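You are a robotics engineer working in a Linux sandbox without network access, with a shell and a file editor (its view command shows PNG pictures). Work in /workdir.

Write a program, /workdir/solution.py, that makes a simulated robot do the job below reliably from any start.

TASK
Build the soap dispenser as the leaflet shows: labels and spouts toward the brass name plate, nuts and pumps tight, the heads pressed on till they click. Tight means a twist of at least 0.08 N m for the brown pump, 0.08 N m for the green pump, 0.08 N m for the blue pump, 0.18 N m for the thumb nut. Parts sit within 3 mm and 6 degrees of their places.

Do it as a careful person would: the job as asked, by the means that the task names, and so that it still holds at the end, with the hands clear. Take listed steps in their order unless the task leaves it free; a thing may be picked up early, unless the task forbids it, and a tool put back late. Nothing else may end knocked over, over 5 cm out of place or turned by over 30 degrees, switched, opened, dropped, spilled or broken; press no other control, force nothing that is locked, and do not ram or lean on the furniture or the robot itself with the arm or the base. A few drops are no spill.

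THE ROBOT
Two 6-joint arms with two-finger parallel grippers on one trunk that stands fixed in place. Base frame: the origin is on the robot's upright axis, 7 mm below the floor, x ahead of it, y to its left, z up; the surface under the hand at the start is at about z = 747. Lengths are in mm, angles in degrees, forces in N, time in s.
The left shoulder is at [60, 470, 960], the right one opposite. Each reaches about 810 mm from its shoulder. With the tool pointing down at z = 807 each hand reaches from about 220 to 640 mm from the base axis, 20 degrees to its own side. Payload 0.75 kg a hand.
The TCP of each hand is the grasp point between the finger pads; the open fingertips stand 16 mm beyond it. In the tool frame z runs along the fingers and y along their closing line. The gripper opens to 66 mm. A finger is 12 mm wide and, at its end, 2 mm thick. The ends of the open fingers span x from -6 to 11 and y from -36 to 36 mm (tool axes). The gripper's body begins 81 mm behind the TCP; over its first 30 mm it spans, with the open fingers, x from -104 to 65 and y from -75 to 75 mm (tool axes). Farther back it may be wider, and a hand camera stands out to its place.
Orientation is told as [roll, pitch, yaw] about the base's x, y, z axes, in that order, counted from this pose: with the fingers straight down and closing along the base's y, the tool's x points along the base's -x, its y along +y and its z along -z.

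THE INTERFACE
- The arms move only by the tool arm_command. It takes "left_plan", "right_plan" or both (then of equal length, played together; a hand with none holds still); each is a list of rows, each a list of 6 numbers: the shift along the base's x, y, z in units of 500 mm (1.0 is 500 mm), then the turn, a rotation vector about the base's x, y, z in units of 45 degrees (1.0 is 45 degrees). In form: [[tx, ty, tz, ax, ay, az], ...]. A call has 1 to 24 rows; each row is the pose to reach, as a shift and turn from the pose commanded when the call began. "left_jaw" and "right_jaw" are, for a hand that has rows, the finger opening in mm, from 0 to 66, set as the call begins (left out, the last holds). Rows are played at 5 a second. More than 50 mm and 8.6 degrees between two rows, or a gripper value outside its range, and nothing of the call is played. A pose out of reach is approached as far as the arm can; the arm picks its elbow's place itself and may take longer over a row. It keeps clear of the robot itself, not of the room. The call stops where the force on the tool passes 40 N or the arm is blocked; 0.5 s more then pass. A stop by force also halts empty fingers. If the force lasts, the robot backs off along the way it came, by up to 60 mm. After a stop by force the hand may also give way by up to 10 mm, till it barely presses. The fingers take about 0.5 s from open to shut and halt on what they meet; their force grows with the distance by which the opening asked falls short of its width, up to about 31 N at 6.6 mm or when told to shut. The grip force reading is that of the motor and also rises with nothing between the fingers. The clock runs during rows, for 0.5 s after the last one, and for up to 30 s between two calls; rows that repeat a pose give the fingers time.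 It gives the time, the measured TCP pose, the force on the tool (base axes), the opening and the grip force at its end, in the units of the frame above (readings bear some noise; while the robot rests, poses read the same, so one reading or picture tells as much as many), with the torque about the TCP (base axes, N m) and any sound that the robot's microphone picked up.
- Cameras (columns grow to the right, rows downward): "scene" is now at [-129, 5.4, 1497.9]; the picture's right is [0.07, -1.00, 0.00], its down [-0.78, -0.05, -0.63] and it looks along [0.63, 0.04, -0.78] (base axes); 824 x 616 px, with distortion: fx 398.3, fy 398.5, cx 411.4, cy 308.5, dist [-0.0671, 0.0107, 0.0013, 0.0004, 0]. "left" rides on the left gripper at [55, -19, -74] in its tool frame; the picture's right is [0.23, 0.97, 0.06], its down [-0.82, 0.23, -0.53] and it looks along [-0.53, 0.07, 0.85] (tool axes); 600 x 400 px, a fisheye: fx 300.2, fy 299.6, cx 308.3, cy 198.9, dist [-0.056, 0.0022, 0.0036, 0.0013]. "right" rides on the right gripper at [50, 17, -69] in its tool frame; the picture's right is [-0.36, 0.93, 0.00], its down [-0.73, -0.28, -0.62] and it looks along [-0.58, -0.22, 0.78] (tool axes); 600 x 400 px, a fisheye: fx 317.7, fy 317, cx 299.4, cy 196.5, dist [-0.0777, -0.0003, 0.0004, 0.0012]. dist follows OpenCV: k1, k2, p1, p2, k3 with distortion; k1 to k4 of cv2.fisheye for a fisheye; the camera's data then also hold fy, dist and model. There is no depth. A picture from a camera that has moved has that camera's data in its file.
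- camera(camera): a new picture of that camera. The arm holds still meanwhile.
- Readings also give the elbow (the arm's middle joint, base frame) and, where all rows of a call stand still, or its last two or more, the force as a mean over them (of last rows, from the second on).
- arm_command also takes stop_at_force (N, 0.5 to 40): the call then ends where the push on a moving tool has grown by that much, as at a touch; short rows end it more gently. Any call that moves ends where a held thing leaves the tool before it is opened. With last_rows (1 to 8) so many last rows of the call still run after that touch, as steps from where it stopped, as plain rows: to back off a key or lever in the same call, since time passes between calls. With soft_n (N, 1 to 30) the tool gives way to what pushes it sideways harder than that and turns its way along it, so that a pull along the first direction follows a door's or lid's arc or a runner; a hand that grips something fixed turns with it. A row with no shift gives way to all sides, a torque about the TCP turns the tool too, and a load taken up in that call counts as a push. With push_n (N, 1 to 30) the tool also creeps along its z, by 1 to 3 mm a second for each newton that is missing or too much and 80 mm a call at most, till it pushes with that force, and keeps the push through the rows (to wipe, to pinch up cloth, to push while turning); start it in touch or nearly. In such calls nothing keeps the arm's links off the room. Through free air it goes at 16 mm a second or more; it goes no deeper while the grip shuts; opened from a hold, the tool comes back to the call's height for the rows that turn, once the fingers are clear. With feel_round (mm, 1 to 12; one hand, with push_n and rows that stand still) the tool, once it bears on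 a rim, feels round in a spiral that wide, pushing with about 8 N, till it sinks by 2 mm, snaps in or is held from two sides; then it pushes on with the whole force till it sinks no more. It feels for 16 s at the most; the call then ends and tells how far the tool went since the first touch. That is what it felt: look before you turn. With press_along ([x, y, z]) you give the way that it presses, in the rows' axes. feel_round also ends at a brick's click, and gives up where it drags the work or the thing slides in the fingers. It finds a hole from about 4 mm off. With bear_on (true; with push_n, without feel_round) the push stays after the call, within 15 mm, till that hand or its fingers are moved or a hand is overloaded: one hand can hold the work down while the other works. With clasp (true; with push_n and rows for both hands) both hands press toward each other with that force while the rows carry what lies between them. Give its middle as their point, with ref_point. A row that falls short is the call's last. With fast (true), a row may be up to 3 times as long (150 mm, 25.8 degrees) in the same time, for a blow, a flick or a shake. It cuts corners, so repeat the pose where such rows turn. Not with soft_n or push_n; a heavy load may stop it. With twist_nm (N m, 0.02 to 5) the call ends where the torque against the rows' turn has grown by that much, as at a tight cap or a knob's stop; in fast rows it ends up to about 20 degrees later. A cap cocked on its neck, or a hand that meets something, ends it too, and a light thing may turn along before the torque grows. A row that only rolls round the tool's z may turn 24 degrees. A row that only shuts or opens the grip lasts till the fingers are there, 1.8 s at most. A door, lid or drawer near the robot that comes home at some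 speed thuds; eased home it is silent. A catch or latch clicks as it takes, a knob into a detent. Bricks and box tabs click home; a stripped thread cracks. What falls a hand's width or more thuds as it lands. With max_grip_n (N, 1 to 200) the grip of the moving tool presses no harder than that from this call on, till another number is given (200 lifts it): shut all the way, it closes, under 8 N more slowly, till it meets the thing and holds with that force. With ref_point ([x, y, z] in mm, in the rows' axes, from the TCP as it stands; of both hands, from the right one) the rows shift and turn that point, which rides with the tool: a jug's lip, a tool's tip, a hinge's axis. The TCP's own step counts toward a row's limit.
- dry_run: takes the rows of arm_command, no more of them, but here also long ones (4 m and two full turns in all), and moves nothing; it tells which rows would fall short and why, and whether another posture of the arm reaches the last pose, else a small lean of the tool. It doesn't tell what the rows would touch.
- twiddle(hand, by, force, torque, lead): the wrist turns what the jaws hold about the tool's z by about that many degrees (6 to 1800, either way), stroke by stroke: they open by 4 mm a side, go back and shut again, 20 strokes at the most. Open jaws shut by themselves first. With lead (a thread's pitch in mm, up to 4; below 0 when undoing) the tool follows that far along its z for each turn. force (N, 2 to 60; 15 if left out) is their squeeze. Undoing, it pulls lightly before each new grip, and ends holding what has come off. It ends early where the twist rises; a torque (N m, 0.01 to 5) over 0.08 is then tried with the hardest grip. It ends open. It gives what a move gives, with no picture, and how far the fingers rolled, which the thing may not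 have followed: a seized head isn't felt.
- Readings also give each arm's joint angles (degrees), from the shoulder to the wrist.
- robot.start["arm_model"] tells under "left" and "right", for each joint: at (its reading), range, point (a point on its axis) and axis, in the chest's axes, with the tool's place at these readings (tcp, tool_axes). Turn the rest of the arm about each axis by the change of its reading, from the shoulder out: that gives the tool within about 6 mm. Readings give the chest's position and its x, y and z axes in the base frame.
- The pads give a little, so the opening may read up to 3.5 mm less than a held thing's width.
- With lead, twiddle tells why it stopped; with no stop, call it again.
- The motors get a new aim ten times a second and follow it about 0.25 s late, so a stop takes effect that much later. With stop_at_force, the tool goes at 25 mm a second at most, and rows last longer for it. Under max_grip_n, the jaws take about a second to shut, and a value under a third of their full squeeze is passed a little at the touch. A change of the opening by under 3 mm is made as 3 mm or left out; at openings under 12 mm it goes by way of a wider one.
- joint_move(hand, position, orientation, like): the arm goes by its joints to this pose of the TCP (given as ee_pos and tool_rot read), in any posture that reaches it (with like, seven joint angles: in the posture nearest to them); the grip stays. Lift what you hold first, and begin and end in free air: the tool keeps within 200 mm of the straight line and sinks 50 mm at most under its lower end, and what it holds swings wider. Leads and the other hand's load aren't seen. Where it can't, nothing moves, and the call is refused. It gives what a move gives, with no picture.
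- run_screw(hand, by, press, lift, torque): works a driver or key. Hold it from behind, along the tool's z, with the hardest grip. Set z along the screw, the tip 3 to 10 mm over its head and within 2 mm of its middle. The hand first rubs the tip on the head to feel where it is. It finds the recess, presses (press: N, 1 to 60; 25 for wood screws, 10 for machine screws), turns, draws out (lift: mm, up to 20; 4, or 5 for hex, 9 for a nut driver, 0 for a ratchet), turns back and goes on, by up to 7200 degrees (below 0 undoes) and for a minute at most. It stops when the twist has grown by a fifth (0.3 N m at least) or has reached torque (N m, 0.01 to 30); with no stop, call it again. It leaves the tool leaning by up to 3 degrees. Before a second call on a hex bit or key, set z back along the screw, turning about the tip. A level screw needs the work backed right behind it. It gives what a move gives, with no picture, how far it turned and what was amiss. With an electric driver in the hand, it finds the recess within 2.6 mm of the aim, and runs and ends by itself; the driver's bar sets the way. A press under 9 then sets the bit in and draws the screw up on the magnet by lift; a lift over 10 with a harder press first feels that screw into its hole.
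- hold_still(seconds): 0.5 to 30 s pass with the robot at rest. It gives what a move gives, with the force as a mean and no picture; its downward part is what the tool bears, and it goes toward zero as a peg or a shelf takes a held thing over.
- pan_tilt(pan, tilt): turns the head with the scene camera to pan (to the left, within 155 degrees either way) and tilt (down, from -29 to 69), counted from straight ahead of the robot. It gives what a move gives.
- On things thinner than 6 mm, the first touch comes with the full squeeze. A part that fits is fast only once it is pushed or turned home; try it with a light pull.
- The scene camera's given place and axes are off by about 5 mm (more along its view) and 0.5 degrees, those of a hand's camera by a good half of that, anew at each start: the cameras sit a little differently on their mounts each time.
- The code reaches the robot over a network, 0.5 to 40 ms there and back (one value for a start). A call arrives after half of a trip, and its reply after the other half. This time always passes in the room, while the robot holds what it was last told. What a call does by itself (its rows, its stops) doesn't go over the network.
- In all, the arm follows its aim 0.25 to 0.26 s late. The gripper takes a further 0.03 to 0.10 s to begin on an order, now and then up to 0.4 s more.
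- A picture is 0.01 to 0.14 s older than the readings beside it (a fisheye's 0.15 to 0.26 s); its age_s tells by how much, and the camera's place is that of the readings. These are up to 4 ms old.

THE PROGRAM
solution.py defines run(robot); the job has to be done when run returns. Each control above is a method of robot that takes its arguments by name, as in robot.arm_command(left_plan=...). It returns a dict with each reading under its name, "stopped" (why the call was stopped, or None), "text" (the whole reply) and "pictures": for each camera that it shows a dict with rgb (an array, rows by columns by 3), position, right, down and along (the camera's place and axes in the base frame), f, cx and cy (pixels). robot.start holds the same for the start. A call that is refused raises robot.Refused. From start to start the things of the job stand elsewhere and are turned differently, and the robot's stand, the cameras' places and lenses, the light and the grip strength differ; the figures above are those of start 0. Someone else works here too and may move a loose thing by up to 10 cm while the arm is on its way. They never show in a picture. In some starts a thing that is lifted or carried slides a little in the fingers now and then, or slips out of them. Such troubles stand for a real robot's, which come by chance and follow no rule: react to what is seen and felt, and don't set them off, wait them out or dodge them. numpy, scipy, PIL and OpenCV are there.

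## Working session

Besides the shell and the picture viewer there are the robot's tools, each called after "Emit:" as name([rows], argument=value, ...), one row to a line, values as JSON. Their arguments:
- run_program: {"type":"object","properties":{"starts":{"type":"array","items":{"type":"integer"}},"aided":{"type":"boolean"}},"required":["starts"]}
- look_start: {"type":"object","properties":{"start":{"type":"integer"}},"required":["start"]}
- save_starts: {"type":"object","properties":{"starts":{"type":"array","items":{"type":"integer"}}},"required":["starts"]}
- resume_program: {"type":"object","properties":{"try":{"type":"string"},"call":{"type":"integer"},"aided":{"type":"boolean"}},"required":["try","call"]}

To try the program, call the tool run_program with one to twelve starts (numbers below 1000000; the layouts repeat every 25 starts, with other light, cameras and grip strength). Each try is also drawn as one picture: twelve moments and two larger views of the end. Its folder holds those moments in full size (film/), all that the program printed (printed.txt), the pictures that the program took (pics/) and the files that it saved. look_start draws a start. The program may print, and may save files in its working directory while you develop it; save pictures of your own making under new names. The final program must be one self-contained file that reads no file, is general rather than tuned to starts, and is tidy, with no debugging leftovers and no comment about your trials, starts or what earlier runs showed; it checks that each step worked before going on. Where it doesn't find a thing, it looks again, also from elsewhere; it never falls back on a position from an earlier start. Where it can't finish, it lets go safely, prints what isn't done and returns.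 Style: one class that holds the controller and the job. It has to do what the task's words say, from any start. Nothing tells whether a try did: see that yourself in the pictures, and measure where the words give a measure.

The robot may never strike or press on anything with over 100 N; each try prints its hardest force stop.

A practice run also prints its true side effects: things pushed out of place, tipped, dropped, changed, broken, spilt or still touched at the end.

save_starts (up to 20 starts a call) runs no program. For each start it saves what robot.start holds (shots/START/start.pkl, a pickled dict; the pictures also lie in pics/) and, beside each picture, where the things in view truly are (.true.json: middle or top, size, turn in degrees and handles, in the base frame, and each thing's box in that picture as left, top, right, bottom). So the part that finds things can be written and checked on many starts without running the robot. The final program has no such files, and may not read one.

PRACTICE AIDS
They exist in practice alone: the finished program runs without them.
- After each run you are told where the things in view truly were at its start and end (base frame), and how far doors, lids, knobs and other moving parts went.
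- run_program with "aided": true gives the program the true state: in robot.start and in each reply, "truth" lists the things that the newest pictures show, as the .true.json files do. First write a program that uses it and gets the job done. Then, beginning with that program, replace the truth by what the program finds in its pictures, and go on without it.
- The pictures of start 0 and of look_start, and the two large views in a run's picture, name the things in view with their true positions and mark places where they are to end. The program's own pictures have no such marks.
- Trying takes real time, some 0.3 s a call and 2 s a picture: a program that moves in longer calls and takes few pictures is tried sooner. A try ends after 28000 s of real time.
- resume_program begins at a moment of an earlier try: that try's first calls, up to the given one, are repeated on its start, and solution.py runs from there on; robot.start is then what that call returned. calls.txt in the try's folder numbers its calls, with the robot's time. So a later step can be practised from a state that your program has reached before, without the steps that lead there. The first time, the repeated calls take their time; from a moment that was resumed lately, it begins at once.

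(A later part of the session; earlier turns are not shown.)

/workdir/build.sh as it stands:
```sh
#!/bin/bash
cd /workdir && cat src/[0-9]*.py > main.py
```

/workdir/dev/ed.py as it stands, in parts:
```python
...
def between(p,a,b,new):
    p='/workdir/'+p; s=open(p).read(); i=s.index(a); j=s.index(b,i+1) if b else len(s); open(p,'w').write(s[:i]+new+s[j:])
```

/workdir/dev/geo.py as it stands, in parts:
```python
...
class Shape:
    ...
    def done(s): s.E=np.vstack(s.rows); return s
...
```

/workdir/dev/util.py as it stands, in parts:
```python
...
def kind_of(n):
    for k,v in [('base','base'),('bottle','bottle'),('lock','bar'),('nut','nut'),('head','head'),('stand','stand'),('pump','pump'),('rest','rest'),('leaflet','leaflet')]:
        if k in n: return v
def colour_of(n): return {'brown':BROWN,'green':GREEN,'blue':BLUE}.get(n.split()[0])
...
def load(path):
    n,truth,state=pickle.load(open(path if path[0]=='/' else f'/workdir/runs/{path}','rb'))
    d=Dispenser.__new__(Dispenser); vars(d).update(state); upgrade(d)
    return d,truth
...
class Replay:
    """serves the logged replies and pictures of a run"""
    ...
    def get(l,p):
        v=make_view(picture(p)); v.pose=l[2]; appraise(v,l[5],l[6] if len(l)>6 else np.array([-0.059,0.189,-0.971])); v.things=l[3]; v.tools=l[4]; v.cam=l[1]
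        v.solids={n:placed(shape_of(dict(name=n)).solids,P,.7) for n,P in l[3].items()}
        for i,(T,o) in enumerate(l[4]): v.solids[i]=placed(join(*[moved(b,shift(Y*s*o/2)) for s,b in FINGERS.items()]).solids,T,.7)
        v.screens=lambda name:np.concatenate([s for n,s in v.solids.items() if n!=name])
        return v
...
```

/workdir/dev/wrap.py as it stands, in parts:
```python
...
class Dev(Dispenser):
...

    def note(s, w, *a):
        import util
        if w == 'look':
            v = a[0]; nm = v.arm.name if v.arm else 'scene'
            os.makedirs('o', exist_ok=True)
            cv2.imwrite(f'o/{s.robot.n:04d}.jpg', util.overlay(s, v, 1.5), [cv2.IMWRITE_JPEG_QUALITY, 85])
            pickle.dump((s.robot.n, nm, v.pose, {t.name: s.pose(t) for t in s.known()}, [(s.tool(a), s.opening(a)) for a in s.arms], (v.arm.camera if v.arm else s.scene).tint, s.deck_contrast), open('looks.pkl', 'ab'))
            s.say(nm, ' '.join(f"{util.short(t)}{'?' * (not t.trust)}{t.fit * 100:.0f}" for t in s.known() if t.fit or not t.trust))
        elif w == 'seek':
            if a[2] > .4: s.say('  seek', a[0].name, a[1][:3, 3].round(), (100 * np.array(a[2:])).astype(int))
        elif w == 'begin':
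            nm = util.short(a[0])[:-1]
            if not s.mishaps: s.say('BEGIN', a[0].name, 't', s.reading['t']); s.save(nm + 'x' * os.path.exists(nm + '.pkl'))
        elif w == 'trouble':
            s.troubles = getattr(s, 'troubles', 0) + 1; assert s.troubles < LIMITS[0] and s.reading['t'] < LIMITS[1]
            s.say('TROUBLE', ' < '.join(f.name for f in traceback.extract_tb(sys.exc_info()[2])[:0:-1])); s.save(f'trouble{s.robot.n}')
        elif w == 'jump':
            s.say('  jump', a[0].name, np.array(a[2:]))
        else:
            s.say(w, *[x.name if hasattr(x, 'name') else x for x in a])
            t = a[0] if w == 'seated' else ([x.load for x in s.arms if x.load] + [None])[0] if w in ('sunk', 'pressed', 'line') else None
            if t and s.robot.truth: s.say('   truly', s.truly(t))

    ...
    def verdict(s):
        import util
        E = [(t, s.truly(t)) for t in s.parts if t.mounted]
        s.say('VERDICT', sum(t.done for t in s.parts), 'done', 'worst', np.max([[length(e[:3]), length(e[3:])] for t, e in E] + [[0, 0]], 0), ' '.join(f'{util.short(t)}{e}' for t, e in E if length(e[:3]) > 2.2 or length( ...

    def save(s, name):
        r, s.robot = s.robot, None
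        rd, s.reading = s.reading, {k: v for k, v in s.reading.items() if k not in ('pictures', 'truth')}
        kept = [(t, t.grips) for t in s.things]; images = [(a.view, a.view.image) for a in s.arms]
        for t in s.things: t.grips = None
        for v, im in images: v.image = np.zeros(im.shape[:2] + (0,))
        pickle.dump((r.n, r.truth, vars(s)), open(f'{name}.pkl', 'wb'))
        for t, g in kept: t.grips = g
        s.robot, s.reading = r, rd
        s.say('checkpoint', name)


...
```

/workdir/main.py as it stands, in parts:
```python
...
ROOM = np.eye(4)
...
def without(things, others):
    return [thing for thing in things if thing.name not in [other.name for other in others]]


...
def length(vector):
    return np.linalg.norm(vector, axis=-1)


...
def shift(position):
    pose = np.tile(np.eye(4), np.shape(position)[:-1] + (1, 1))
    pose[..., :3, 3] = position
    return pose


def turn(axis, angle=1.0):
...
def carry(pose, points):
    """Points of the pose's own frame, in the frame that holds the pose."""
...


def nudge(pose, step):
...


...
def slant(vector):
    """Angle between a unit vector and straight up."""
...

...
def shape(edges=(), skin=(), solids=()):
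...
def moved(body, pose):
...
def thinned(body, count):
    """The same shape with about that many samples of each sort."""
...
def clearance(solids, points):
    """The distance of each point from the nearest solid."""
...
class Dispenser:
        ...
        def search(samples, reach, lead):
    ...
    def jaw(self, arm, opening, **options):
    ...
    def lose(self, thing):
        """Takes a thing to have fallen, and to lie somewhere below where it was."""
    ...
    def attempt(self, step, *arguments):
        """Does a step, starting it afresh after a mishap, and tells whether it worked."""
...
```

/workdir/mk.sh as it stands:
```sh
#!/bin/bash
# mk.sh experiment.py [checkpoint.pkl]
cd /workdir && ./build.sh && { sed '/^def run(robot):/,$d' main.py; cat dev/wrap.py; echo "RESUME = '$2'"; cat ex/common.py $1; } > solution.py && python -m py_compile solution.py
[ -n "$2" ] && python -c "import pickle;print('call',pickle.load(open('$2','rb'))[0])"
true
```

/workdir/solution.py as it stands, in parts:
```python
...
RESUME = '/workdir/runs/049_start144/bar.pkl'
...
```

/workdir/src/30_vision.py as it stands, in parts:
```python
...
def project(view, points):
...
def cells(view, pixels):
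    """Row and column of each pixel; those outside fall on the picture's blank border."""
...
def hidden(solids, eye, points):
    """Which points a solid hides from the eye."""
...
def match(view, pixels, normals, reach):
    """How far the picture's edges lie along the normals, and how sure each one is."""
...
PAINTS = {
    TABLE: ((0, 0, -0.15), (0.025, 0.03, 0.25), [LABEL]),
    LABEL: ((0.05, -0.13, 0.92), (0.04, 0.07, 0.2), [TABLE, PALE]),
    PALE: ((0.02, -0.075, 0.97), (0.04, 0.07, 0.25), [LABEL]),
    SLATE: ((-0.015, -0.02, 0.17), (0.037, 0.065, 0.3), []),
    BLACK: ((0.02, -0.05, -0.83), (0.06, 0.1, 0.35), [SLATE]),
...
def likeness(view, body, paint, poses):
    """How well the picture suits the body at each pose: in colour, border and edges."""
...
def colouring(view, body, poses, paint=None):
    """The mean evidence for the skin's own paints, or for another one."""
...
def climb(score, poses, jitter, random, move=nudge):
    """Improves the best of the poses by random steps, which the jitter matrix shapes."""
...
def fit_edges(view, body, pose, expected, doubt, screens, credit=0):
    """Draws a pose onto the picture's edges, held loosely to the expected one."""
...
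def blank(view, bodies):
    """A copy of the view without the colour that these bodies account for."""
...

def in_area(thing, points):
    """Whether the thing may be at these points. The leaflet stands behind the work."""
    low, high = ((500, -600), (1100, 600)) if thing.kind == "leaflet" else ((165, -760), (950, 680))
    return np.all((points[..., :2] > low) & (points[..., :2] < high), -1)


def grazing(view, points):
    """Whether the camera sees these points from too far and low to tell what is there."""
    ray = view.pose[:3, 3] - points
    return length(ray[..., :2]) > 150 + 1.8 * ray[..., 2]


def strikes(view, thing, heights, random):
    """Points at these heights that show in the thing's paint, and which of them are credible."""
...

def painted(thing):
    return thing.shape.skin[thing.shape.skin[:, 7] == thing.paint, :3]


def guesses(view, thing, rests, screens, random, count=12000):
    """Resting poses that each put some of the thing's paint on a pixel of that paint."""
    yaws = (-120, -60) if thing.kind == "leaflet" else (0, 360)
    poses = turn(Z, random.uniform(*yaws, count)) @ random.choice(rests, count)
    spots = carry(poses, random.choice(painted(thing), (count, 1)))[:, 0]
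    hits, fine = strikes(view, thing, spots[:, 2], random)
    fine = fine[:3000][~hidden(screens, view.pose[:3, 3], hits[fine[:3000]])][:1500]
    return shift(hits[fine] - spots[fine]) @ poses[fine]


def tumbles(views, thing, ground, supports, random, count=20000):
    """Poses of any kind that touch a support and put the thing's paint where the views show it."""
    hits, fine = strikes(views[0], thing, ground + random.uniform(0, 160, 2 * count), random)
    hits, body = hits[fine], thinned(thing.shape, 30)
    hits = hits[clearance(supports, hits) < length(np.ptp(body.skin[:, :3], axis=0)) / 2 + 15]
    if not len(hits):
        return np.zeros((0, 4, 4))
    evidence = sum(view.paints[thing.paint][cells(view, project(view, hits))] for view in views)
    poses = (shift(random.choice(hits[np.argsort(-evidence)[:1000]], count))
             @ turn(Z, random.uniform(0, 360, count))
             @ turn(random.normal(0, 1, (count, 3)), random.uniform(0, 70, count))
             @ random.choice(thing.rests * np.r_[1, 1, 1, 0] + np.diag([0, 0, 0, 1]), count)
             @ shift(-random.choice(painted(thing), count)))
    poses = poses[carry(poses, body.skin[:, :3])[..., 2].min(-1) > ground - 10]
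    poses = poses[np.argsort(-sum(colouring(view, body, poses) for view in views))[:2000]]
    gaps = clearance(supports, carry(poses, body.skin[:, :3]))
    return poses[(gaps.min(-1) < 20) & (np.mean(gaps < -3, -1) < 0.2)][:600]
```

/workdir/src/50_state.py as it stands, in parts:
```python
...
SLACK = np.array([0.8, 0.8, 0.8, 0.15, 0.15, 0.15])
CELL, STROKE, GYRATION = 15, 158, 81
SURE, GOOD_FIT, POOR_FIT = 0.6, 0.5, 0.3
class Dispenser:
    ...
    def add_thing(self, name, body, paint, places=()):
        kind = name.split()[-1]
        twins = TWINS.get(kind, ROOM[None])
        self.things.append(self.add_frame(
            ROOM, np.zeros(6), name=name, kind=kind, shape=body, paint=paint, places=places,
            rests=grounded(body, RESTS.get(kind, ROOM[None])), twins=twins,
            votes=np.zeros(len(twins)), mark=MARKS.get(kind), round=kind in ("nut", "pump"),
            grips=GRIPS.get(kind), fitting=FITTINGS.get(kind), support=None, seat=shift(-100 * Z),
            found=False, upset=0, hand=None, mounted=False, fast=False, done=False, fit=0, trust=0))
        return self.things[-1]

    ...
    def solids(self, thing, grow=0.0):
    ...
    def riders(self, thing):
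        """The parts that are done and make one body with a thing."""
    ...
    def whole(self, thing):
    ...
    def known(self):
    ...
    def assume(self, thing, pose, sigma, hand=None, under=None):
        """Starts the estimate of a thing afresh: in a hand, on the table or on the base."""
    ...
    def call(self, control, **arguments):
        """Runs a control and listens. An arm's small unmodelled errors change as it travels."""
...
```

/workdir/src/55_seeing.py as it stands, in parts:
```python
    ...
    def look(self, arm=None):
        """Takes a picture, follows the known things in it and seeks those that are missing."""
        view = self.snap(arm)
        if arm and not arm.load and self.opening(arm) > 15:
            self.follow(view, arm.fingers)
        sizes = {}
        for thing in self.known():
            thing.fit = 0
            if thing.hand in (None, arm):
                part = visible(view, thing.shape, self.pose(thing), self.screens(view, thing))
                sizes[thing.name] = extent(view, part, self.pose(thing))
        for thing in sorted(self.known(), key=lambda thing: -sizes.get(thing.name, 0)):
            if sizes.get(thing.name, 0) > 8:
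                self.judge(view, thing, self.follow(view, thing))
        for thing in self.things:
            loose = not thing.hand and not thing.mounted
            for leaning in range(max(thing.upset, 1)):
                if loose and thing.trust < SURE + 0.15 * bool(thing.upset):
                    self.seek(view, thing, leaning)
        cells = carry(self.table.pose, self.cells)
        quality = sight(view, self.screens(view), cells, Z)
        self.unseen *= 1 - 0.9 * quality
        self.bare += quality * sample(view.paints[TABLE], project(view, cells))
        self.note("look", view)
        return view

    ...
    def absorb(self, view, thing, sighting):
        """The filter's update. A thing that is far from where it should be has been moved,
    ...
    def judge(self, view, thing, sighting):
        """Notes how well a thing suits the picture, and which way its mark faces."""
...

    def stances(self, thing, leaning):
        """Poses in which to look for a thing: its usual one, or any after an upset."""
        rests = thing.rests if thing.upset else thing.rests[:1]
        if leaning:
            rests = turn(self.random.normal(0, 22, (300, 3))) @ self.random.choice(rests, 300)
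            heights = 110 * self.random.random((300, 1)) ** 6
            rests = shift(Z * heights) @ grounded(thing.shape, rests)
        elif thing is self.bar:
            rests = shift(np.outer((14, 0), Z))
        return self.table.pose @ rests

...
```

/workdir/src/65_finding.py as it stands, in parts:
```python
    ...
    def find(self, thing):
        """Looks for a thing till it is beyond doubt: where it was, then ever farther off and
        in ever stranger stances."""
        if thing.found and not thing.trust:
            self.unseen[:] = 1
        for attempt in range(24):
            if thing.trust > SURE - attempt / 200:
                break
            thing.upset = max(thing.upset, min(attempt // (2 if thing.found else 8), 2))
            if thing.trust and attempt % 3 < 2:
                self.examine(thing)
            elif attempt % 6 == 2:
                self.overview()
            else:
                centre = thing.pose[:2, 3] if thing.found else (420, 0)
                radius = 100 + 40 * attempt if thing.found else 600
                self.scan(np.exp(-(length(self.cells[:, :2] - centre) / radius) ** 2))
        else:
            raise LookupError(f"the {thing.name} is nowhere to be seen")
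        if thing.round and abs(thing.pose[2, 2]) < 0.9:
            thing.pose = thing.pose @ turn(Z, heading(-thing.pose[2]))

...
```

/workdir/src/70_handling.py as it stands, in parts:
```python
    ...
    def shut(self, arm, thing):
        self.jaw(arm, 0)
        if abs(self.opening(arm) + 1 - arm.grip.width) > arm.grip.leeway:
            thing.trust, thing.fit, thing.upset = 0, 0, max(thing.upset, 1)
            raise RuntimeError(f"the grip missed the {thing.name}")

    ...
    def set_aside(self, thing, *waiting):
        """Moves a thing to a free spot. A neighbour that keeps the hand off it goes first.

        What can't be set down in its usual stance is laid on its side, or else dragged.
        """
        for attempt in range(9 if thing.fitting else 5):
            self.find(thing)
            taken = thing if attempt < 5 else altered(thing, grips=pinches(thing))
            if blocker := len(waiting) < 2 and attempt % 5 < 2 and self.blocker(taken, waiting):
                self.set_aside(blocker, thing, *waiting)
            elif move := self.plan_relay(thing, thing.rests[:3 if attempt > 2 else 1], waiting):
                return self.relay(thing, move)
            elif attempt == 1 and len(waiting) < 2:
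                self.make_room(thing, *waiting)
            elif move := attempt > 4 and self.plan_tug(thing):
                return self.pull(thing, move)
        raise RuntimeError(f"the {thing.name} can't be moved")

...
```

```bash
cd /workdir && ./e <<'E'
p='src/30_vision.py'
s=open(p).read()
i=s.index('def painted(')
s=s[:i]+'''def painted(thing):
    return thing.shape.skin[thing.shape.skin[:, 7] == thing.paint, :3]


def scorer(views, thing, body):
    """The middle of a thing's paint, the thing's spread about it, and a score for its poses."""
    def score(poses):
        total = sum(likeness(view, coarse, thing.paint, poses) for view in views)
        return total * in_area(thing, poses[..., :3, 3])

    middle = painted(thing).mean(0)
    coarse = moved(thinned(body, 130), shift(-middle))
    return middle, thing.shape.skin[:, :3] - middle, score


def resting(view, thing, body, rests, screens, random, count=12000):
    """Yields the resting poses that suit a picture best."""
    yaws = (-120, -60) if thing.kind == "leaflet" else (0, 360)
    poses = turn(Z, random.uniform(*yaws, count)) @ random.choice(rests, count)
    spots = carry(poses, random.choice(painted(thing), (count, 1)))[:, 0]
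    hits, fine = strikes(view, thing, spots[:, 2], random)
    fine = fine[:3000][~hidden(screens, view.pose[:3, 3], hits[fine[:3000]])][:1500]
    middle, offsets, score = scorer([view], thing, body)
    seeds, size = shift(hits[fine] - spots[fine]) @ poses[fine] @ shift(middle), length(offsets).mean()
    jitter = np.diag([2 + size / 10, 2 + size / 10, 0, 0, 0, min(500 / size, 30)])
    for _ in range(6 if thing.upset else 3):
        if len(seeds) >= 20:
            pose = climb(score, seeds, jitter, random)
            seeds = seeds[(length(seeds[:, :3, 3] - pose[:3, 3]) > 20 + size)
                          | (seeds[:, :3, 2] @ pose[:3, 2] < (0.7 if thing.upset else -1))]
            yield pose @ shift(-middle)


def tumbled(views, thing, ground, supports, random, count=20000):
    """Yields the pose that suits several pictures best, among all that touch a support."""
    middle, offsets, score = scorer(views, thing, thing.shape)
    hits, fine = strikes(views[0], thing, ground + random.uniform(0, 160, 2 * count), random)
    hits, body = hits[fine], thinned(thing.shape, 30)
    hits = hits[clearance(supports, hits) < length(offsets).max() + 15]
    if not len(hits):
        return
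    evidence = sum(view.paints[thing.paint][cells(view, project(view, hits))] for view in views)
    poses = (turn(random.normal(0, 1, (count, 3)), random.uniform(0, 70, count))
             @ turn(Z, random.uniform(0, 360, count)) @ random.choice(thing.rests, count))
    spots = carry(poses, random.choice(painted(thing), (count, 1)))[:, 0]
    poses = shift(random.choice(hits[np.argsort(-evidence)[:1000]], count) - spots) @ poses
    poses = poses[carry(poses, body.skin[:, :3])[..., 2].min(-1) > ground - 10]
    poses = poses[np.argsort(-sum(colouring(view, body, poses) for view in views))[:2000]]
    gaps = clearance(supports, carry(poses, body.skin[:, :3]))
    seeds = poses[(gaps.min(-1) < 20) & (np.mean(gaps < -3, -1) < 0.2)][:900] @ shift(middle)
    squares = np.mean(offsets ** 2, 0)
    jitter = np.diag([*4 + squares ** 0.5 / 4, *np.minimum(600 / (sum(squares) - squares) ** 0.5, 25)])
    if len(seeds) >= 20:
        finds = [climb(score, seeds[k::3], jitter, random, lambda pose, step: pose @ nudge(ROOM, step))
                 for k in range(3)]
        yield max(finds, key=score) @ shift(-middle)
'''
open(p,'w').write(s)
p='src/55_seeing.py'
sub(p,'''            loose = not thing.hand and not thing.mounted
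            for leaning in range(max(thing.upset, 1)):
                if loose and thing.trust < SURE + 0.15 * bool(thing.upset):
                    self.seek(view, thing, leaning)
''','''            thing.views = thing.views[:5] if thing.upset and self.doubtful(thing) else []
            if self.doubtful(thing):
                self.seek(view, thing)
''')
between(p,'    def stances(','    def note(','''    def doubtful(self, thing):
        return not (thing.hand or thing.mounted) and thing.trust < SURE + 0.15 * bool(thing.upset)

    def seek(self, view, thing):
        """Searches for a thing in its usual stance. After an upset it may rest in any way, and
        after a bad one it may lean or hang, which takes several pictures to tell."""
        others = [other for other in without(self.known(), [thing, *self.riders(thing)])
                  if other.trust]
        blanked = blank(view, [(other.shape, self.pose(other), other.paint) for other in others
                               if other.paint in (thing.paint, *PAINTS[thing.paint][2])])
        thing.views.insert(0, blanked)
        screens = np.concatenate([self.deck] + [view.solids[other.name] for other in others])
        taken = np.concatenate([self.deck] + [self.solids(other, -1) for other in others
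                                              if other.trust > SURE])
        rests = thing.rests if thing.upset else thing.rests[:1]
        rests = self.table.pose @ (shift(np.outer((14, 0), Z)) if thing is self.bar else rests)
        finds = resting(blanked, thing, self.whole(thing), rests, screens, self.random)
        self.adopt(view, thing, finds, taken, False)
        if thing.upset > 1 and len(thing.views) > 2 and self.doubtful(thing):
            finds = tumbled(thing.views, thing, self.table.pose[2, 3],
                            np.concatenate([screens, *self.bar_rest]), self.random)
            self.adopt(view, thing, finds, taken, True)

    def adopt(self, view, thing, finds, taken, leaning):
        """Takes the best find that lies outside the taken room, if it beats the estimate."""
        body, before, best = self.whole(thing), thing.pose, None
        doubt = np.diag((5, 5, 6, 6, 6, 5) if thing.upset else (5, 5, 3, 1, 1, 5)) ** 2
        for pose in finds:
            overlap = np.mean(clearance(taken, carry(pose, thinned(body, 130).skin[:, :3])) < 0)
            sighting = fit_edges(thing.views[0], body, pose, pose, doubt, self.screens(view, thing))
            sighting.worth *= 1 - 0.1 * leaning - 0.05 * (pose[2, 2] < thing.rests[0, 2, 2] - 0.5)
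            self.note("seek", thing, pose, sighting.fit, sighting.share, sighting.worth, overlap,
                      slant(pose[:3, 2]) / 100, leaning / 100)
            if (sighting.fit * min(0.5 + sighting.share, 1) > GOOD_FIT + 0.05 * leaning
                    and sighting.share > 0.4 and overlap < 0.1
                    and sighting.worth > (best.worth if best else thing.trust + 0.04)):
                best, start = sighting, pose
                if best.fit > 0.7 + 0.1 * thing.upset:
                    break
        if best:
            tipped = 8 if leaning else 2 if thing.upset else 0.25
            aside, raised = 8 if leaning else 30, 8 if thing is self.bar else tipped
            self.assume(thing, start, (aside, aside, raised, tipped, tipped, 15), under=self.table)
            thing.votes[:] = 0
            self.absorb(view, thing, best)
            thing.pose = max(thing.pose @ thing.twins, key=lambda pose: pose[:, 0] @ before[:, 0])
            self.judge(view, thing, best)

''')
p='src/50_state.py'
sub(p,'''            found=False, upset=0, hand=None, mounted=False, fast=False, done=False, fit=0, trust=0))''','''            found=False, upset=0, hand=None, mounted=False, fast=False, done=False, fit=0, trust=0,
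            views=[]))''')
p='src/70_handling.py'
sub(p,'''        self.jaw(arm, 0)
        if abs''','''        self.jaw(arm, 0)
        thing.views = []
        if abs''')
p='dev/wrap.py'
sub(p,"        for t in s.things: t.grips = None\n","        views = [t.views for t in s.things]\n        for t in s.things: t.grips, t.views = None, []\n")
sub(p,"        for t, g in kept: t.grips = g\n","        for (t, g), v in zip(kept, views): t.grips, t.views = g, v\n")
E
cat e; sed -n '/def adopt/,/def note/p' src/55_seeing.py | tail -8; ./build.sh
cat > dev/t73.py <<'E'
from util import *
# t73.py RUN checkpoint 'name' from to seed : replays the looks with the present search
run,cp,name,a,b,seed=sys.argv[1:7]; a,b=int(a),int(b)
class D(Dispenser):
    def note(s,w,*x):
        if w=='seek' and x[0].name==name and (x[2]>.45 or x[-1]): s.out.append(f'{x[1][:3,3].round()}{(100*np.array(x[2:])).astype(int)}')
d,_=load(f'{run}/{cp}.pkl'); d.__class__=D; n0=pickle.load(open(f'/workdir/runs/{run}/{cp}.pkl','rb'))[0]
d.random=np.random.default_rng(int(seed)); r=d.robot=Replay(run); t=[t for t in d.things if t.name==name][0]
while r.log[r.i][0]<=n0: r.j+=r.log[r.i][1]=='camera'; r.i+=1
k=0
while r.i<len(r.log) and r.log[r.i][0]<=b:
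    n,nm,kk,o=r.log[r.i]
    if nm!='camera': d.call(nm); continue
    if n>=a:
        if not k:
            d.lose(t)
            for arm in d.arms: arm.load=None
        k+=1
        if k>4: t.upset=2
    d.out=[]; t0=time.time(); d.look({x.name:x for x in d.arms}.get(kk['camera']))
    tr=[u['centre'] for u in o.get('truth',[]) if kind_of(u['name'])==t.kind and colour_of(u['name']) in(None,t.paint)]
    c=carry(d.pose(t),(t.shape.skin[:,:3].max(0)+t.shape.skin[:,:3].min(0))/2)
    print(n,kk['camera'][0],'trust %.2f fit %.2f'%(t.trust,t.fit),'err',[int(length(c-x)) for x in tr],'tilt %.0f'%slant(d.pose(t)[:3,2]),'%.0fs'%(time.time()-t0),*d.out[-2:],flush=True)
E
cd dev; export OMP_NUM_THREADS=1; (python t73.py 049_start142 trouble277 'lock bar' 284 312 0 > /tmp/a1.txt 2>&1 & python t73.py 049_start145 trouble195 'lock bar' 200 228 0 > /tmp/a2.txt 2>&1; wait); cat /tmp/a1.txt /tmp/a2.txt
```

```text
#!/bin/bash
cd /workdir; PYTHONPATH=dev:$PYTHONPATH python -c "from ed import *
exec(open('/dev/stdin').read())"
            aside, raised = 8 if leaning else 30, 8 if thing is self.bar else tipped
            self.assume(thing, start, (aside, aside, raised, tipped, tipped, 15), under=self.table)
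            thing.votes[:] = 0
            self.absorb(view, thing, best)
            thing.pose = max(thing.pose @ thing.twins, key=lambda pose: pose[:, 0] @ before[:, 0])
            self.judge(view, thing, best)

    def note(self, *what):
280 l trust 0.90 fit 0.18 err [120] tilt 11 1s
282 l trust 0.90 fit 0.18 err [120] tilt 11 1s
284 l trust 0.51 fit 0.51 err [624] tilt 8 3s [ 861. -485.  750.][51 99 51  0  0  0]
286 l trust 0.56 fit 0.56 err [42] tilt 24 3s [439. -57. 750.][55 87 55  0  0  0]
289 l trust 0.45 fit 0.43 err [42] tilt 24 3s
291 l trust 0.69 fit 0.69 err [3] tilt 33 3s [ 851. -500.  736.][53 21 26  0  0  0] [ 872. -378.  750.][45 16 22  0  0  0]
293 l trust 0.81 fit 0.81 err [5] tilt 32 1s
295 l trust 0.81 fit 0.66 err [5] tilt 32 1s
298 s trust 0.64 fit 0.61 err [5] tilt 32 3s
302 l trust 0.81 fit 0.81 err [4] tilt 32 1s
305 l trust 0.71 fit 0.68 err [4] tilt 32 3s
309 r trust 0.71 fit 0.54 err [4] tilt 32 3s
312 r trust 0.71 fit 0.00 err [4] tilt 32 3s [ 739. -281.  850.][ 48  99  35   0 136   1]
198 l trust 0.00 fit 0.25 err [40] tilt 1 1s
200 l trust 0.00 fit 0.01 err [122] tilt 0 3s [ 250. -150.  751.][77 17 44  0  0  0]
202 l trust 0.00 fit 0.00 err [122] tilt 0 4s [857. 556. 751.][54 34 37  0  0  0] [814. 676. 751.][50 48 39  0  0  0]
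204 l trust 0.00 fit 0.00 err [122] tilt 0 3s
206 l trust 0.00 fit 0.16 err [121] tilt 0 3s
208 l trust 0.00 fit 0.01 err [121] tilt 0 5s [235. -88. 737.][53  9 23  0  0  0] [352. 159. 861.][47 67 40  0 70  1]
210 l trust 0.00 fit 0.25 err [121] tilt 0 5s [ 242. -150.  751.][78  3 29  0  0  0] [293. 187. 837.][16 72 14  6 74  1]
212 l trust 0.47 fit 0.55 err [13] tilt 114 5s [165. 192. 751.][71 22 49  0  0  0] [336. 159. 859.][ 55  85  46   3 113   1]
215 s trust 0.66 fit 0.66 err [6] tilt 116 5s [716. 625. 799.][70 99 63  0 39  1]
217 l trust 0.72 fit 0.72 err [6] tilt 122 5s [348. 153. 861.][ 78  74  67   0 112   1]
220 l trust 0.72 fit 0.46 err [6] tilt 122 5s [350. 158. 859.][55 36 41  0 65  1]
222 l trust 0.72 fit 0.61 err [12] tilt 121 5s [345. 153. 865.][ 61  49  51   0 119   1]
224 l trust 0.77 fit 0.90 err [11] tilt 127 5s [347. 150. 863.][ 90  94  76   0 123   1]
226 l trust 0.63 fit 0.74 err [4] tilt 122 5s [346. 153. 865.][ 74  84  63   0 121   1]
228 s trust 0.68 fit 0.68 err [2] tilt 121 5s [903. -25. 802.][41 99 33  0 37  1]
```

```bash
cd /workdir && ./e <<'E'
p='src/30_vision.py'
between(p,'def in_area(','def grazing(','''def in_area(thing, points):
    """Whether the thing may be at these points. The leaflet stands behind the work, and what has
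    been upset is within its range of where it was."""
    low, high = ((500, -600), (1100, 600)) if thing.kind == "leaflet" else ((165, -760), (950, 680))
    near = length(points[..., :2] - thing.pose[:2, 3]) < thing.range
    return (np.all((points[..., :2] > low) & (points[..., :2] < high), -1)
            & (near if thing.found and thing.upset else True))


''')
sub(p,'''        yield max(finds, key=score) @ shift(-middle)
''','''        if score(best := max(finds, key=score)) > 1.1:
            yield best @ shift(-middle)
''')
p='src/50_state.py'
sub(p,"            views=[]))","            views=[], range=RANGE))")
sub(p,"CELL, STROKE, GYRATION = 15, 158, 81","CELL, RANGE, STROKE, GYRATION = 15, 260, 158, 81")
p='src/65_finding.py'
sub(p,'''            if thing.trust > SURE - attempt / 200:
                break
''','''            thing.range = RANGE + 40 * attempt
            if thing.trust > SURE - attempt / 200:
                break
''')
p='src/70_handling.py'
sub(p,'''        raise RuntimeError(f"the {thing.name} can't be moved")''','''        thing.trust = GOOD_FIT
        raise RuntimeError(f"the {thing.name} can't be moved")''')
E
./mk.sh ex/one.py /workdir/runs/049_start142/trouble277.pkl; cat ex/one.py; cat ex/common.py
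```

```text
call 277
def experiment(d):
    p=d.current if not d.current.done else [p for p in d.parts if not p.done][0]
    d.attempt(d.install,p); d.attempt(d.recover); d.verdict()
def tr(d,name):
    return [(t['centre'],t['yaw'],t['tilt']) for t in d.robot.seen if t['name']==name]
def state(d,a,txt=''):
    r=d.reading; d.say(txt,'t',r['t'],'F',r[a.name+'_force'],'T',r[a.name+'_wrist_torque'],'open',r[a.name+'_opening'])
def extra(d):
    d.say([l for l in d.reading['text'].split('\n') if not l.startswith(('left','right','chest','head','t:'))])
```

```bash
cd /workdir && cat > ex/one.py <<'E'
def experiment(d):
    if 'trouble' in RESUME: d.attempt(d.recover)
    p=d.current if not d.current.done else [p for p in d.parts if not p.done][0]
    d.attempt(d.install,p); d.attempt(d.recover); d.verdict()
E
./mk.sh ex/one.py /workdir/runs/049_start142/trouble277.pkl
```

```text
call 277
```

Emit:
resume_program(try="049_start142", call=277, aided=true)

```text
start 142: the program ran to its end; ended at 809 s after 153 calls; force stops 0; side effects: none; picture: runs/051_start142/film.png
truly, at the start (base frame, mm): dispenser base middle [380.0, -64.0, 800.0], turned -95.0 degrees; brown bottle middle [300.0, 396.0, 800.0], turned 17.0 degrees; green bottle middle [379.0, 119.0, 800.0], turned 50.0 degrees; blue bottle middle [395.0, 282.0, 800.0], turned -97.0 degrees; lock bar middle [263.0, 206.0, 756.0], turned -93.0 degrees; brown pump middle [286.0, -55.0, 755.0], turned -143.0 degrees; brown pump head middle [265.0, 18.0, 749.0], turned -175.0 degrees; green pump middle [310.0, -314.0, 755.0], turned -73.0 degrees; green pump head middle [472.0, -493.0, 749.0], turned 56.0 degrees; blue pump middle [497.0, -169.0, 755.0], turned 78.0 degrees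; blue pump head middle [272.0, -189.0, 749.0], turned -154.0 degrees; thumb nut middle [205.0, -163.0, 747.0], turned 162.0 degrees; thumb nut middle [301.0, -395.0, 747.0], turned 6.0 degrees; bar rest middle [265.0, 205.0, 746.0], turned -81.0 degrees; pump stand middle [503.0, -335.0, 794.0], turned -77.0 degrees; leaflet middle [690.0, -18.0, 872.0], turned -89.0 degrees
truly, at the end (base frame, mm): dispenser base middle [343.0, -78.0, 800.0], turned -76.0 degrees; brown bottle middle [328.0, -19.0, 812.0], turned -75.0 degrees; green bottle middle [343.0, -77.0, 812.0], turned -76.0 degrees; blue bottle middle [359.0, -137.0, 812.0], turned -76.0 degrees; lock bar middle [342.0, -77.0, 850.0], turned -76.0 degrees; brown pump middle [506.0, 181.0, 755.0], turned 12.0 degrees; green pump middle [310.0, -314.0, 755.0], turned -73.0 degrees; green pump head middle [472.0, -493.0, 749.0], turned 56.0 degrees; blue pump middle [497.0, -169.0, 755.0], turned 78.0 degrees; blue pump head middle [272.0, -189.0, 749.0], turned -154.0 degrees; thumb nut middle [205.0, -163.0, 747.0], turned 162.0 degrees; thumb nut middle [301.0, -395.0, 747.0], turned 6.0 degrees; pump stand middle [503.0, -335.0, 794.0], turned -77.0 degrees; bar rest middle [265.0, 205.0, 746.0], turned -81.0 degrees; leaflet middle [690.0, -18.0, 872.0], turned -89.0 degrees
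```

```bash
cd /workdir && ./lq 051_start142 | cut -c1-150 | head -70; ./mk.sh ex/one.py /workdir/runs/049_start145/trouble195.pkl
```

```text
[282] BEGIN lock bar t 531.1
[298] jump lock bar [ 60.26 -0.5 1.65 -4.27 -15.96 12.66 -11.87]
[321] jump lock bar [342.89 -32.02 1.35 30.22 -5.56 -13.74 0.92]
[321] move lock bar left 3.5 [425. 165. 735.22] 40 23.2 [ 0. 0. 70.]
[328] gripped lock bar 39.5 [ 1.49 -0.22 -1.31 0.02 0.01 -0.02]
[335] slid lock bar 4.8
[342] move lock bar left 4.2 [342.97 -81.14 850.64] 40 17.9 [ 0. 0. 70.]
[353] gripped lock bar 39.5 [-0.04 -1.49 1.41 0.29 0.39 0.21]
[356] arm_command stopped: stopped in row 3 (left hand): the held thing left the tool
Trouble: the left arm was stopped: stopped in row 3 (left hand): the held thing left the tool
[356] TROUBLE swing < glide < pick < fetch < mount < install
[361] jump lock bar [ 26.31 -4.34 2.26 -0.94 1.12 -1.04 -75.63]
[361] move lock bar left 2.8 [425. 180. 735.34] 40 0.9 [ 0. 0. 70.]
[369] gripped lock bar 39.5 [-0.04 0.27 -0.93 0.05 0.25 -0.03]
[385] move lock bar left 5.4 [344.07 -78.29 850.7 ] 40 18.0 [ 0. 0. 70.]
[392] gripped lock bar 39.5 [ 0.99 -0.5 0.86 0.29 0.18 -0.28]
[399] line [ 2.89 22.96] [ 2.72 0.67 49.43 -0.01 -0.1 0.08]
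[399] truly [-1.16 3.49 49.5 1. 0.17]
[401] line [ 1.07 15.2 ] [ 0.78 -0.61 41.7 0.02 -0.09 0.1 ]
[401] truly [-0.67 1.3 41.5 1. 0.04]
[403] line [0.85 9.94] [-0.05 -0.67 36.32 -0.1 -0.05 -0.33]
[403] truly [-0.91 0.33 36.5 1. -0.05]
[405] slid lock bar 2.7
[405] line [ 1.17 -0.01] [ 0.35 0.97 24.76 1.57 0.33 0.18]
[405] truly [-2.85 0.81 24.5 2. -0.07]
[407] slid lock bar 3.1
[407] line [ 1.42 -0.03] [ 0.34 1.3 22.65 3.49 0.6 -0.06]
[407] truly [-1.88 0.56 23.5 4. -0.12]
[409] line [ 1.22 -0.45] [-0.77 -0.65 22.59 2.99 1.27 -0.23]
[409] truly [-1.16 -0.65 22.5 4. -0.18]
[411] line [ 0.7 -0.04] [-0.48 -0.4 22.96 2.89 1.74 -0.08]
[411] truly [-1.16 -0.64 23.5 4. -0.2 ]
[413] sunk [ 0.99 -7.52] [-0.01 0.98 18.45 0.36 0.57 -0.04] [9.5, -16.4, -3.4]
[413] truly [-1.88 0.58 18.5 0. -0.34]
[414] line [1.32 4.84] [ 0.21 1.13 18.34 0.36 0.6 -0.16]
[414] truly [-1.88 0.6 18.5 0. -0.45]
[416] line [1.31 3.11] [ 0.55 0.89 17.03 0.16 0.54 -0.17]
[416] truly [-1.87 0.61 17.5 0. -0.51]
[418] line [2.74 5.41] [-0.12 -2.67 18.96 -0.42 -0.24 -0.1 ]
[418] truly [ 1.75 -1.36 19.5 1. -0.53]
[420] line [1.94 1.37] [-1.55 0.87 15.37 0.21 0.18 0.11]
[420] truly [-2.37 -1.32 16.5 1. 0.45]
[422] line [0.74 2.02] [-0.33 0.51 16.48 0.07 -0.2 -0.13]
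[422] truly [-1.15 -0.59 17.5 1. -0.59]
[424] sunk [ 0.54 -8.46] [ 0.32 0.04 5.26 0.39 0.05 -0.1 ] [-4.2, 6.8, 0.7]
[424] truly [-1.16 -0.59 6.5 1. 0.39]
[427] seated lock bar [ 0.21 0.35 -0.42 -0.07 0.1 -0.32] 72 83
[427] truly [-1.17 -0.59 0.5 0. -0.87]
[430] VERDICT 4 done worst [1.41 0.77] 
calls 430 real 323 sim 809.0 cpu 99
call 195
```

Emit:
resume_program(try="049_start145", call=195, aided=true)

```text
start 145: the program ran to its end; ended at 732 s after 195 calls; force stops 0; side effects: none; picture: runs/052_start145/film.png
truly, at the start (base frame, mm): dispenser base middle [418.0, 103.0, 798.0], turned -60.0 degrees; brown bottle middle [489.0, 168.0, 799.0], turned 39.0 degrees; green bottle middle [427.0, 406.0, 799.0], turned -28.0 degrees; blue bottle middle [242.0, 230.0, 799.0], turned -81.0 degrees; lock bar middle [281.0, 435.0, 755.0], turned 80.0 degrees; brown pump middle [385.0, -144.0, 754.0], turned -42.0 degrees; brown pump head middle [560.0, 142.0, 748.0], turned -148.0 degrees; green pump middle [516.0, -281.0, 754.0], turned -71.0 degrees; green pump head middle [272.0, 84.0, 748.0], turned -56.0 degrees; blue pump middle [382.0, -64.0, 754.0], turned 9.0 degrees; blue pump head middle [339.0, 20.0, 748.0], turned -171.0 degrees; thumb nut middle [469.0, -112.0, 746.0], turned 34.0 degrees; thumb nut middle [564.0, 68.0, 746.0], turned 155.0 degrees; pump stand middle [616.0, -109.0, 793.0], turned -80.0 degrees; bar rest middle [281.0, 441.0, 745.0], turned -110.0 degrees
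truly, at the end (base frame, mm): dispenser base middle [357.0, 163.0, 798.0], turned -75.0 degrees; brown bottle middle [341.0, 224.0, 811.0], turned -75.0 degrees; green bottle middle [357.0, 164.0, 811.0], turned -75.0 degrees; blue bottle middle [373.0, 103.0, 811.0], turned -75.0 degrees; lock bar middle [357.0, 165.0, 848.0], turned -76.0 degrees; brown pump middle [385.0, -144.0, 754.0], turned -42.0 degrees; brown pump head middle [498.0, 79.0, 748.0], turned -141.0 degrees; green pump middle [516.0, -281.0, 754.0], turned -71.0 degrees; green pump head middle [272.0, 84.0, 748.0], turned -56.0 degrees; blue pump middle [382.0, -64.0, 754.0], turned 9.0 degrees; blue pump head middle [339.0, 20.0, 748.0], turned -171.0 degrees; thumb nut middle [469.0, -112.0, 746.0], turned 34.0 degrees; thumb nut middle [564.0, 68.0, 746.0], turned 155.0 degrees; bar rest middle [281.0, 440.0, 745.0], turned -110.0 degrees; pump stand middle [616.0, -109.0, 793.0], turned -80.0 degrees; leaflet middle [755.0, 264.0, 870.0], turned -79.0 degrees
```

```bash
cd /workdir && ./lq 052_start145 | grep -v "truly\| line " | cut -c1-150 | head -50; ./lg 051_start142 282 330 | cut -c1-120
```

```text
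[200] BEGIN lock bar t 344.7
[209] jump base [34.62 -0.86 0.07 0.48 -0.18 1. -0.11]
[209] odd base 34
[209] seated lock bar [ 0. -0. 0. 0. -0. -0.] 7 41
Trouble: the lock bar doesn't sit in its place
[227] TROUBLE install
[239] seated lock bar [ 0. 0. 0. 0. -0. -0.] 24 42
Trouble: the lock bar doesn't sit in its place
[257] TROUBLE install
[266] seated lock bar [-2.77 -4.41 4.62 1.4 -0.3 49.91] 53 53
[320] move lock bar left 3.5 [355.85 161.65 851.72] 40 8.8 [ 0. 0. 50.]
Trouble: the lock bar isn't where it was
[322] TROUBLE confirm < grasp < pick < fetch < mount < install
[343] jump lock bar [ 67.57 21.53 -18.32 14.24 4.58 -7.07 -24. ]
[348] jump lock bar [ 62.74 -9.07 -9.57 2.35 -36.18 13.02 0.87]
[351] move lock bar left 8.1 [356.33 161.19 851.68] 40 58.6 [-29.3 -61.7 41.65]
[353] jump base [22.63 0.27 0.04 0.33 0.66 -0.87 -0.13]
[353] odd base 22
[362] gripped lock bar 39.6 [ 0.73 -0.83 0.41 -0.06 -0.05 0.17]
[366] odd blue bottle 34
[369] jump lock bar [344.23 -0.13 -0.07 -6.27 16.92 3.6 -0.16]
[377] sunk [ 1.79 -7.24] [-1.57 -0.34 19.15 -0.13 0.09 -0.17] [0.2, -0.9, 2.0]
[384] sunk [ 1.38 -9.15] [-0.29 1.35 5.31 -0.04 0.25 0.01] [0.7, -0.8, 1.2]
[387] seated lock bar [ 0.49 0.15 -0.59 -0.05 -0.14 -0.09] 77 79
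[390] VERDICT 4 done worst [2.02 0.53] 
calls 390 real 403 sim 732.5 cpu 131
[282] left lf:86 base:29 st:40 bar:1 gB:50 bB:26 gP:63 bP:71 gH:73 bH:54 1N:76 2N:56
[282] BEGIN lock bar t 531.1
[282] checkpoint bar
[285] left lf:82 base:58 st:60 bar:?0 rB:76 gB:62 bB:57 rP:70 gP:61 bP:68 bH:57 2N:59
[287] left lf:79 base:61 st:61 bar:?0 rB:70 gB:63 bB:51 rP:60 gP:64 bP:38 rH:65 bH:66 2N:51
[289] left lf:80 base:56 st:54 bar:?0 rB:56 gB:59 bB:45 rP:60 gP:67 bP:28 bH:70 2N:64
[291] left lf:87 base:50 st:61 bar:?0 rB:56 gB:64 bB:47 rP:71 gP:64 bP:15 gH:64 bH:61 2N:60
[293] left lf:87 base:53 st:59 bar:?12 rB:61 gB:58 bB:33 rP:79 bP:61 bH:62 2N:61
[295] left base:53 st:49 bar:?0 rB:47 gB:79 bB:69 rP:19 gP:69 bP:55 bH:57 2N:67
[298] seek lock bar [471. -48. 735.] [52 99 52 0 0 0]
[298] jump lock bar [ 60.26 -0.5 1.65 -4.27 -15.96 12.66 -11.87]
[298] scene lf:85 base:67 st:63 bar:53 rB:70 gB:73 bB:62 rP:64 gP:73 bP:56 rH:71 gH:74 bH:73 1N:84
[301] left lf:87 base:53 st:42 bar:28 rB:52 gB:64 rP:68 bP:73 bH:61 2N:61
[303] left lf:71 base:54 st:56 bar:?27 rB:56 gB:61 bB:34 bP:68 gH:65
[308] right lf:44 base:41 st:56 bar:?0 gP:1 bP:55 bH:54 2N:47
[310] seek lock bar [616. -80. 749.] [40 22 25 0 0 0]
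[310] right lf:88 base:58 st:59 bar:?0 gP:69 bP:73 bH:53 1N:57 2N:77
[314] seek lock bar [432. -55. 749.] [77 30 49 4 0 0]
[314] seek lock bar [566. 33. 735.] [43 25 25 0 0 0]
[314] seek lock bar [416. -42. 801.] [84 21 42 0 33 1]
[314] left base:44 bar:?28 rH:68
[316] seek lock bar [468. -45. 735.] [52 99 52 0 0 0]
[316] seek lock bar [ 870. -304. 735.] [41 48 40 0 0 0]
[316] scene lf:84 base:67 st:63 bar:59 rB:68 gB:73 bB:62 rP:64 gP:74 bP:59 rH:69 gH:74 bH:73 1N:85
[319] seek lock bar [409. -36. 813.] [67 95 60 0 35 1]
[319] left lf:84 base:51 st:57 bar:31 rB:56 gB:69 bB:46 rP:63 bP:72 gH:39 2N:63
[321] jump lock bar [342.89 -32.02 1.35 30.22 -5.56 -13.74 0.92]
[321] seek lock bar [415. -41. 803.] [76 99 68 0 34 1]
[321] left lf:87 base:53 st:52 bar:76 rB:63 gB:55 bB:40 rP:86 bP:67
[321] move lock bar left 3.5 [425. 165. 735.22] 40 23.2 [ 0. 0. 70.]
[323] seek lock bar [414. -40. 804.] [66 41 55 0 32 1]
[323] left base:57 bar:67 rB:63 gB:77 rP:79
[325] seek lock bar [413. -40. 805.] [61 36 48 0 32 1]
[325] left base:49 bar:62 rB:47 gB:84 rP:89
[328] gripped lock bar 39.5 [ 1.49 -0.22 -1.31 0.02 0.01 -0.02]
```

```bash
cd /workdir && grep -H " seated " runs/04[4-9]_*/dev.txt runs/05*/dev.txt | awk '{f=$(NF-1); n++; if (f<=50) print} END{print n}' | cut -c1-170; ./lg 052_start145 200 352 | cut -c1-110 | awk '/seek|move|Trouble|seated|jump lock/ {print; next} /bar:/{match($0,/bar:[?0-9]*/); printf "%s %s %s | ", $1, $2, substr($0,RSTART,RLENGTH)}'
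```

```text
runs/049_start142/dev.txt:[161] seated brown bottle [-0.6  -0.43  0.55 -0.11  0.22  0.53] 50 73
runs/049_start146/dev.txt:[845] seated brown head [-0.11  0.21  1.01 -0.09 -0.41  0.24] 50 71
runs/050_start144/dev.txt:[319] seated lock bar [-0.43  0.49 -0.26 -0.12 -0.13  0.05] 50 90
runs/052_start145/dev.txt:[209] seated lock bar [ 0. -0.  0.  0. -0. -0.] 7 41
runs/052_start145/dev.txt:[239] seated lock bar [ 0.  0.  0.  0. -0. -0.] 24 42
522
[200] left bar:5 | [202] left bar:?15 | [204] seek second nut [563. 66. 737.] [79 99 60 0 0 0]
[204] left bar:?42 | [206] seek second nut [563. 66. 737.] [85 39 51 0 0 0]
[206] left bar:?0 | [209] left bar:?7 | [209] seated lock bar [ 0. -0. 0. 0. -0. -0.] 7 41
[211] left bar:?0 | [213] left bar:?0 | [215] left bar:?0 | [217] left bar:?0 | [219] left bar:?0 | [221] left bar:?8 | [223] left bar:?11 | [225] left bar:?8 | [227] left bar:?0 | Trouble: the lock bar doesn't sit in its place
[230] left bar:?0 | [232] left bar:?0 | [234] left bar:?0 | [236] left bar:?43 | [239] left bar:?24 | [239] seated lock bar [ 0. 0. 0. 0. -0. -0.] 24 42
[241] left bar:?10 | [243] left bar:?0 | [245] left bar:?36 | [247] left bar:?28 | [249] left bar:?28 | [251] left bar:?18 | [253] left bar:?9 | [255] left bar:?30 | [257] left bar:?7 | Trouble: the lock bar doesn't sit in its place
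[260] left bar:?7 | [262] left bar:?7 | [264] left bar:?9 | [266] left bar:54 | [266] seated lock bar [-2.77 -4.41 4.62 1.4 -0.3 49.91] 53 53
[268] left bar:42 | [270] left bar:?12 | [272] scene bar:51 | [274] left bar:?4 | [278] right bar:?37 | [282] right bar:?2 | [284] right bar:?31 | [286] right bar:?0 | [288] scene bar:52 | [290] left bar:?5 | [292] left bar:?0 | [295] right bar:?12 | [297] right bar:?0 | [302] left bar:?0 | [305] scene bar:52 | [307] left bar:?0 | [309] left bar:?0 | [311] left bar:?9 | [314] left bar:?0 | [318] right bar:?38 | [320] scene bar:51 | [320] move lock bar left 3.5 [355.85 161.65 851.72] 40 8.8 [ 0. 0. 50.]
[322] left bar:?3 | Trouble: the lock bar isn't where it was
[325] left bar:?3 | [327] left bar:?7 | [329] left bar:?2 | [331] left bar:?9 | [333] left bar:?5 | [335] left bar:?30 | [338] seek lock bar [221. -51. 750.] [41 78 41 0 0 0]
[338] seek lock bar [ 243. -120. 736.] [43 60 43 0 0 0]
[338] left bar:?7 | [341] scene bar:?35 | [343] jump lock bar [ 67.57 21.53 -18.32 14.24 4.58 -7.07 -24. ]
[343] left bar:51 | [345] seek lock bar [191. 73. 750.] [62 21 38 0 0 0]
[345] seek lock bar [365. 163. 856.] [60 99 51 0 95 1]
[345] left bar:60 | [348] jump lock bar [ 62.74 -9.07 -9.57 2.35 -36.18 13.02 0.87]
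[348] left bar:55 | [351] left bar:80 | [351] move lock bar left 8.1 [356.33 161.19 851.68] 40 58.6 [-29.3 -61.7 41.65]
```

```bash
cd /workdir && cat > dev/t74.py <<'E'
import glob,re,collections,numpy as np
S={'brown':'r','green':'g','blue':'b','first':'1','second':'2','lock':''}; K={'bottle':'B','pump':'P','head':'H','nut':'N','bar':'bar'}
D=collections.defaultdict(list); A=collections.defaultdict(list)
for f in sorted(glob.glob('runs/04[4-9]_*/dev.txt')):
    L=open(f).read().split('\n'); done=set()
    for i,l in enumerate(L):
        m=re.match(r'\[(\d+)\] seated (\w+) (\w+)',l)
        if m:
            key=S[m[2]]+K[m[3]]; fit=int(l.split()[-2]); D[m[3]].append(fit); done.add(key)
            prev=[(x.split()[0],(re.search(' '+key+r':\??(\d+)',x) or [0,0])[1]) for x in L[max(0,i-12):i] if re.match(r'\[\d+\] (left|right|scene)',x)][-4:]
            if fit<56: print(f[5:17],key,fit,prev)
        elif re.match(r'\[\d+\] (left|right)',l):
            for k,v in re.findall(r' (\w+):\??(\d+)',l):
                if k in done: A[k[-1]].append(int(v))
for k in D: print(k,len(D[k]),np.percentile(D[k],[1,5,25,50]))
for k in A: print(k,len(A[k]),np.percentile(A[k],[5,25,50,75]))
E
python dev/t74.py | cut -c1-140 | tail -50
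```

```text
044_start80/ rB 54 [('[172]', '61'), ('[174]', '60'), ('[176]', '61'), ('[180]', '55')]
044_start80/ gH 52 [('[908]', '72'), ('[915]', '53')]
044_start83/ gB 52 [('[177]', '64'), ('[179]', '64'), ('[181]', '63'), ('[185]', '53')]
044_start85/ bar 51 [('[213]', '73'), ('[215]', '73'), ('[217]', '73'), ('[221]', '51')]
044_start92/ gB 51 [('[198]', '59'), ('[200]', '62'), ('[202]', '61'), ('[206]', '51')]
044_start97/ bB 54 [('[357]', '69'), ('[359]', '68'), ('[361]', '64'), ('[365]', '54')]
045_start109 gH 53 [('[1121]', '57'), ('[1127]', '55'), ('[1131]', '56'), ('[1141]', '53')]
047_start129 bB 54 [('[278]', '59'), ('[280]', '58'), ('[282]', '59'), ('[286]', '55')]
047_start135 rB 55 [('[96]', '49'), ('[98]', '49'), ('[100]', '47'), ('[104]', '55')]
047_start135 1N 54 [('[288]', '72'), ('[297]', '70'), ('[304]', '68'), ('[318]', '55')]
047_start139 gB 54 [('[289]', '68'), ('[291]', '65'), ('[293]', '63'), ('[297]', '55')]
048_start135 bH 55 [('[944]', '57'), ('[946]', '57'), ('[950]', '55'), ('[961]', '56')]
049_start141 gH 51 [('[1097]', '56'), ('[1101]', '56'), ('[1103]', '57'), ('[1114]', '51')]
049_start142 rB 50 [('[153]', '65'), ('[155]', '64'), ('[157]', '66'), ('[161]', '50')]
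049_start142 gB 53 [('[198]', '69'), ('[200]', '68'), ('[204]', '53')]
049_start146 bB 52 [('[198]', '63'), ('[200]', '62'), ('[202]', '62'), ('[206]', '52')]
049_start146 rH 50 [('[829]', '58'), ('[833]', '60'), ('[836]', '58'), ('[845]', '50')]
049_start147 gB 51 [('[312]', '65'), ('[314]', '66'), ('[316]', '61'), ('[320]', '51')]
049_start149 bB 55 [('[301]', '60'), ('[303]', '61'), ('[306]', '62'), ('[310]', '56')]
049_start151 gB 53 [('[274]', '63'), ('[276]', '64'), ('[278]', '65'), ('[282]', '53')]
bottle 136 [51.   53.75 59.   63.  ]
bar 46 [56.4 64.5 77.  82. ]
nut 81 [62. 67. 71. 77.]
pump 129 [58. 63. 67. 70.]
head 124 [51.23 56.15 60.   64.5 ]
B 15351 [41. 63. 74. 81.]
r 6181 [23. 57. 74. 81.]
N 5026 [57. 70. 76. 81.]
P 6345 [46. 61. 67. 72.]
H 1264 [55. 62. 68. 73.]
```

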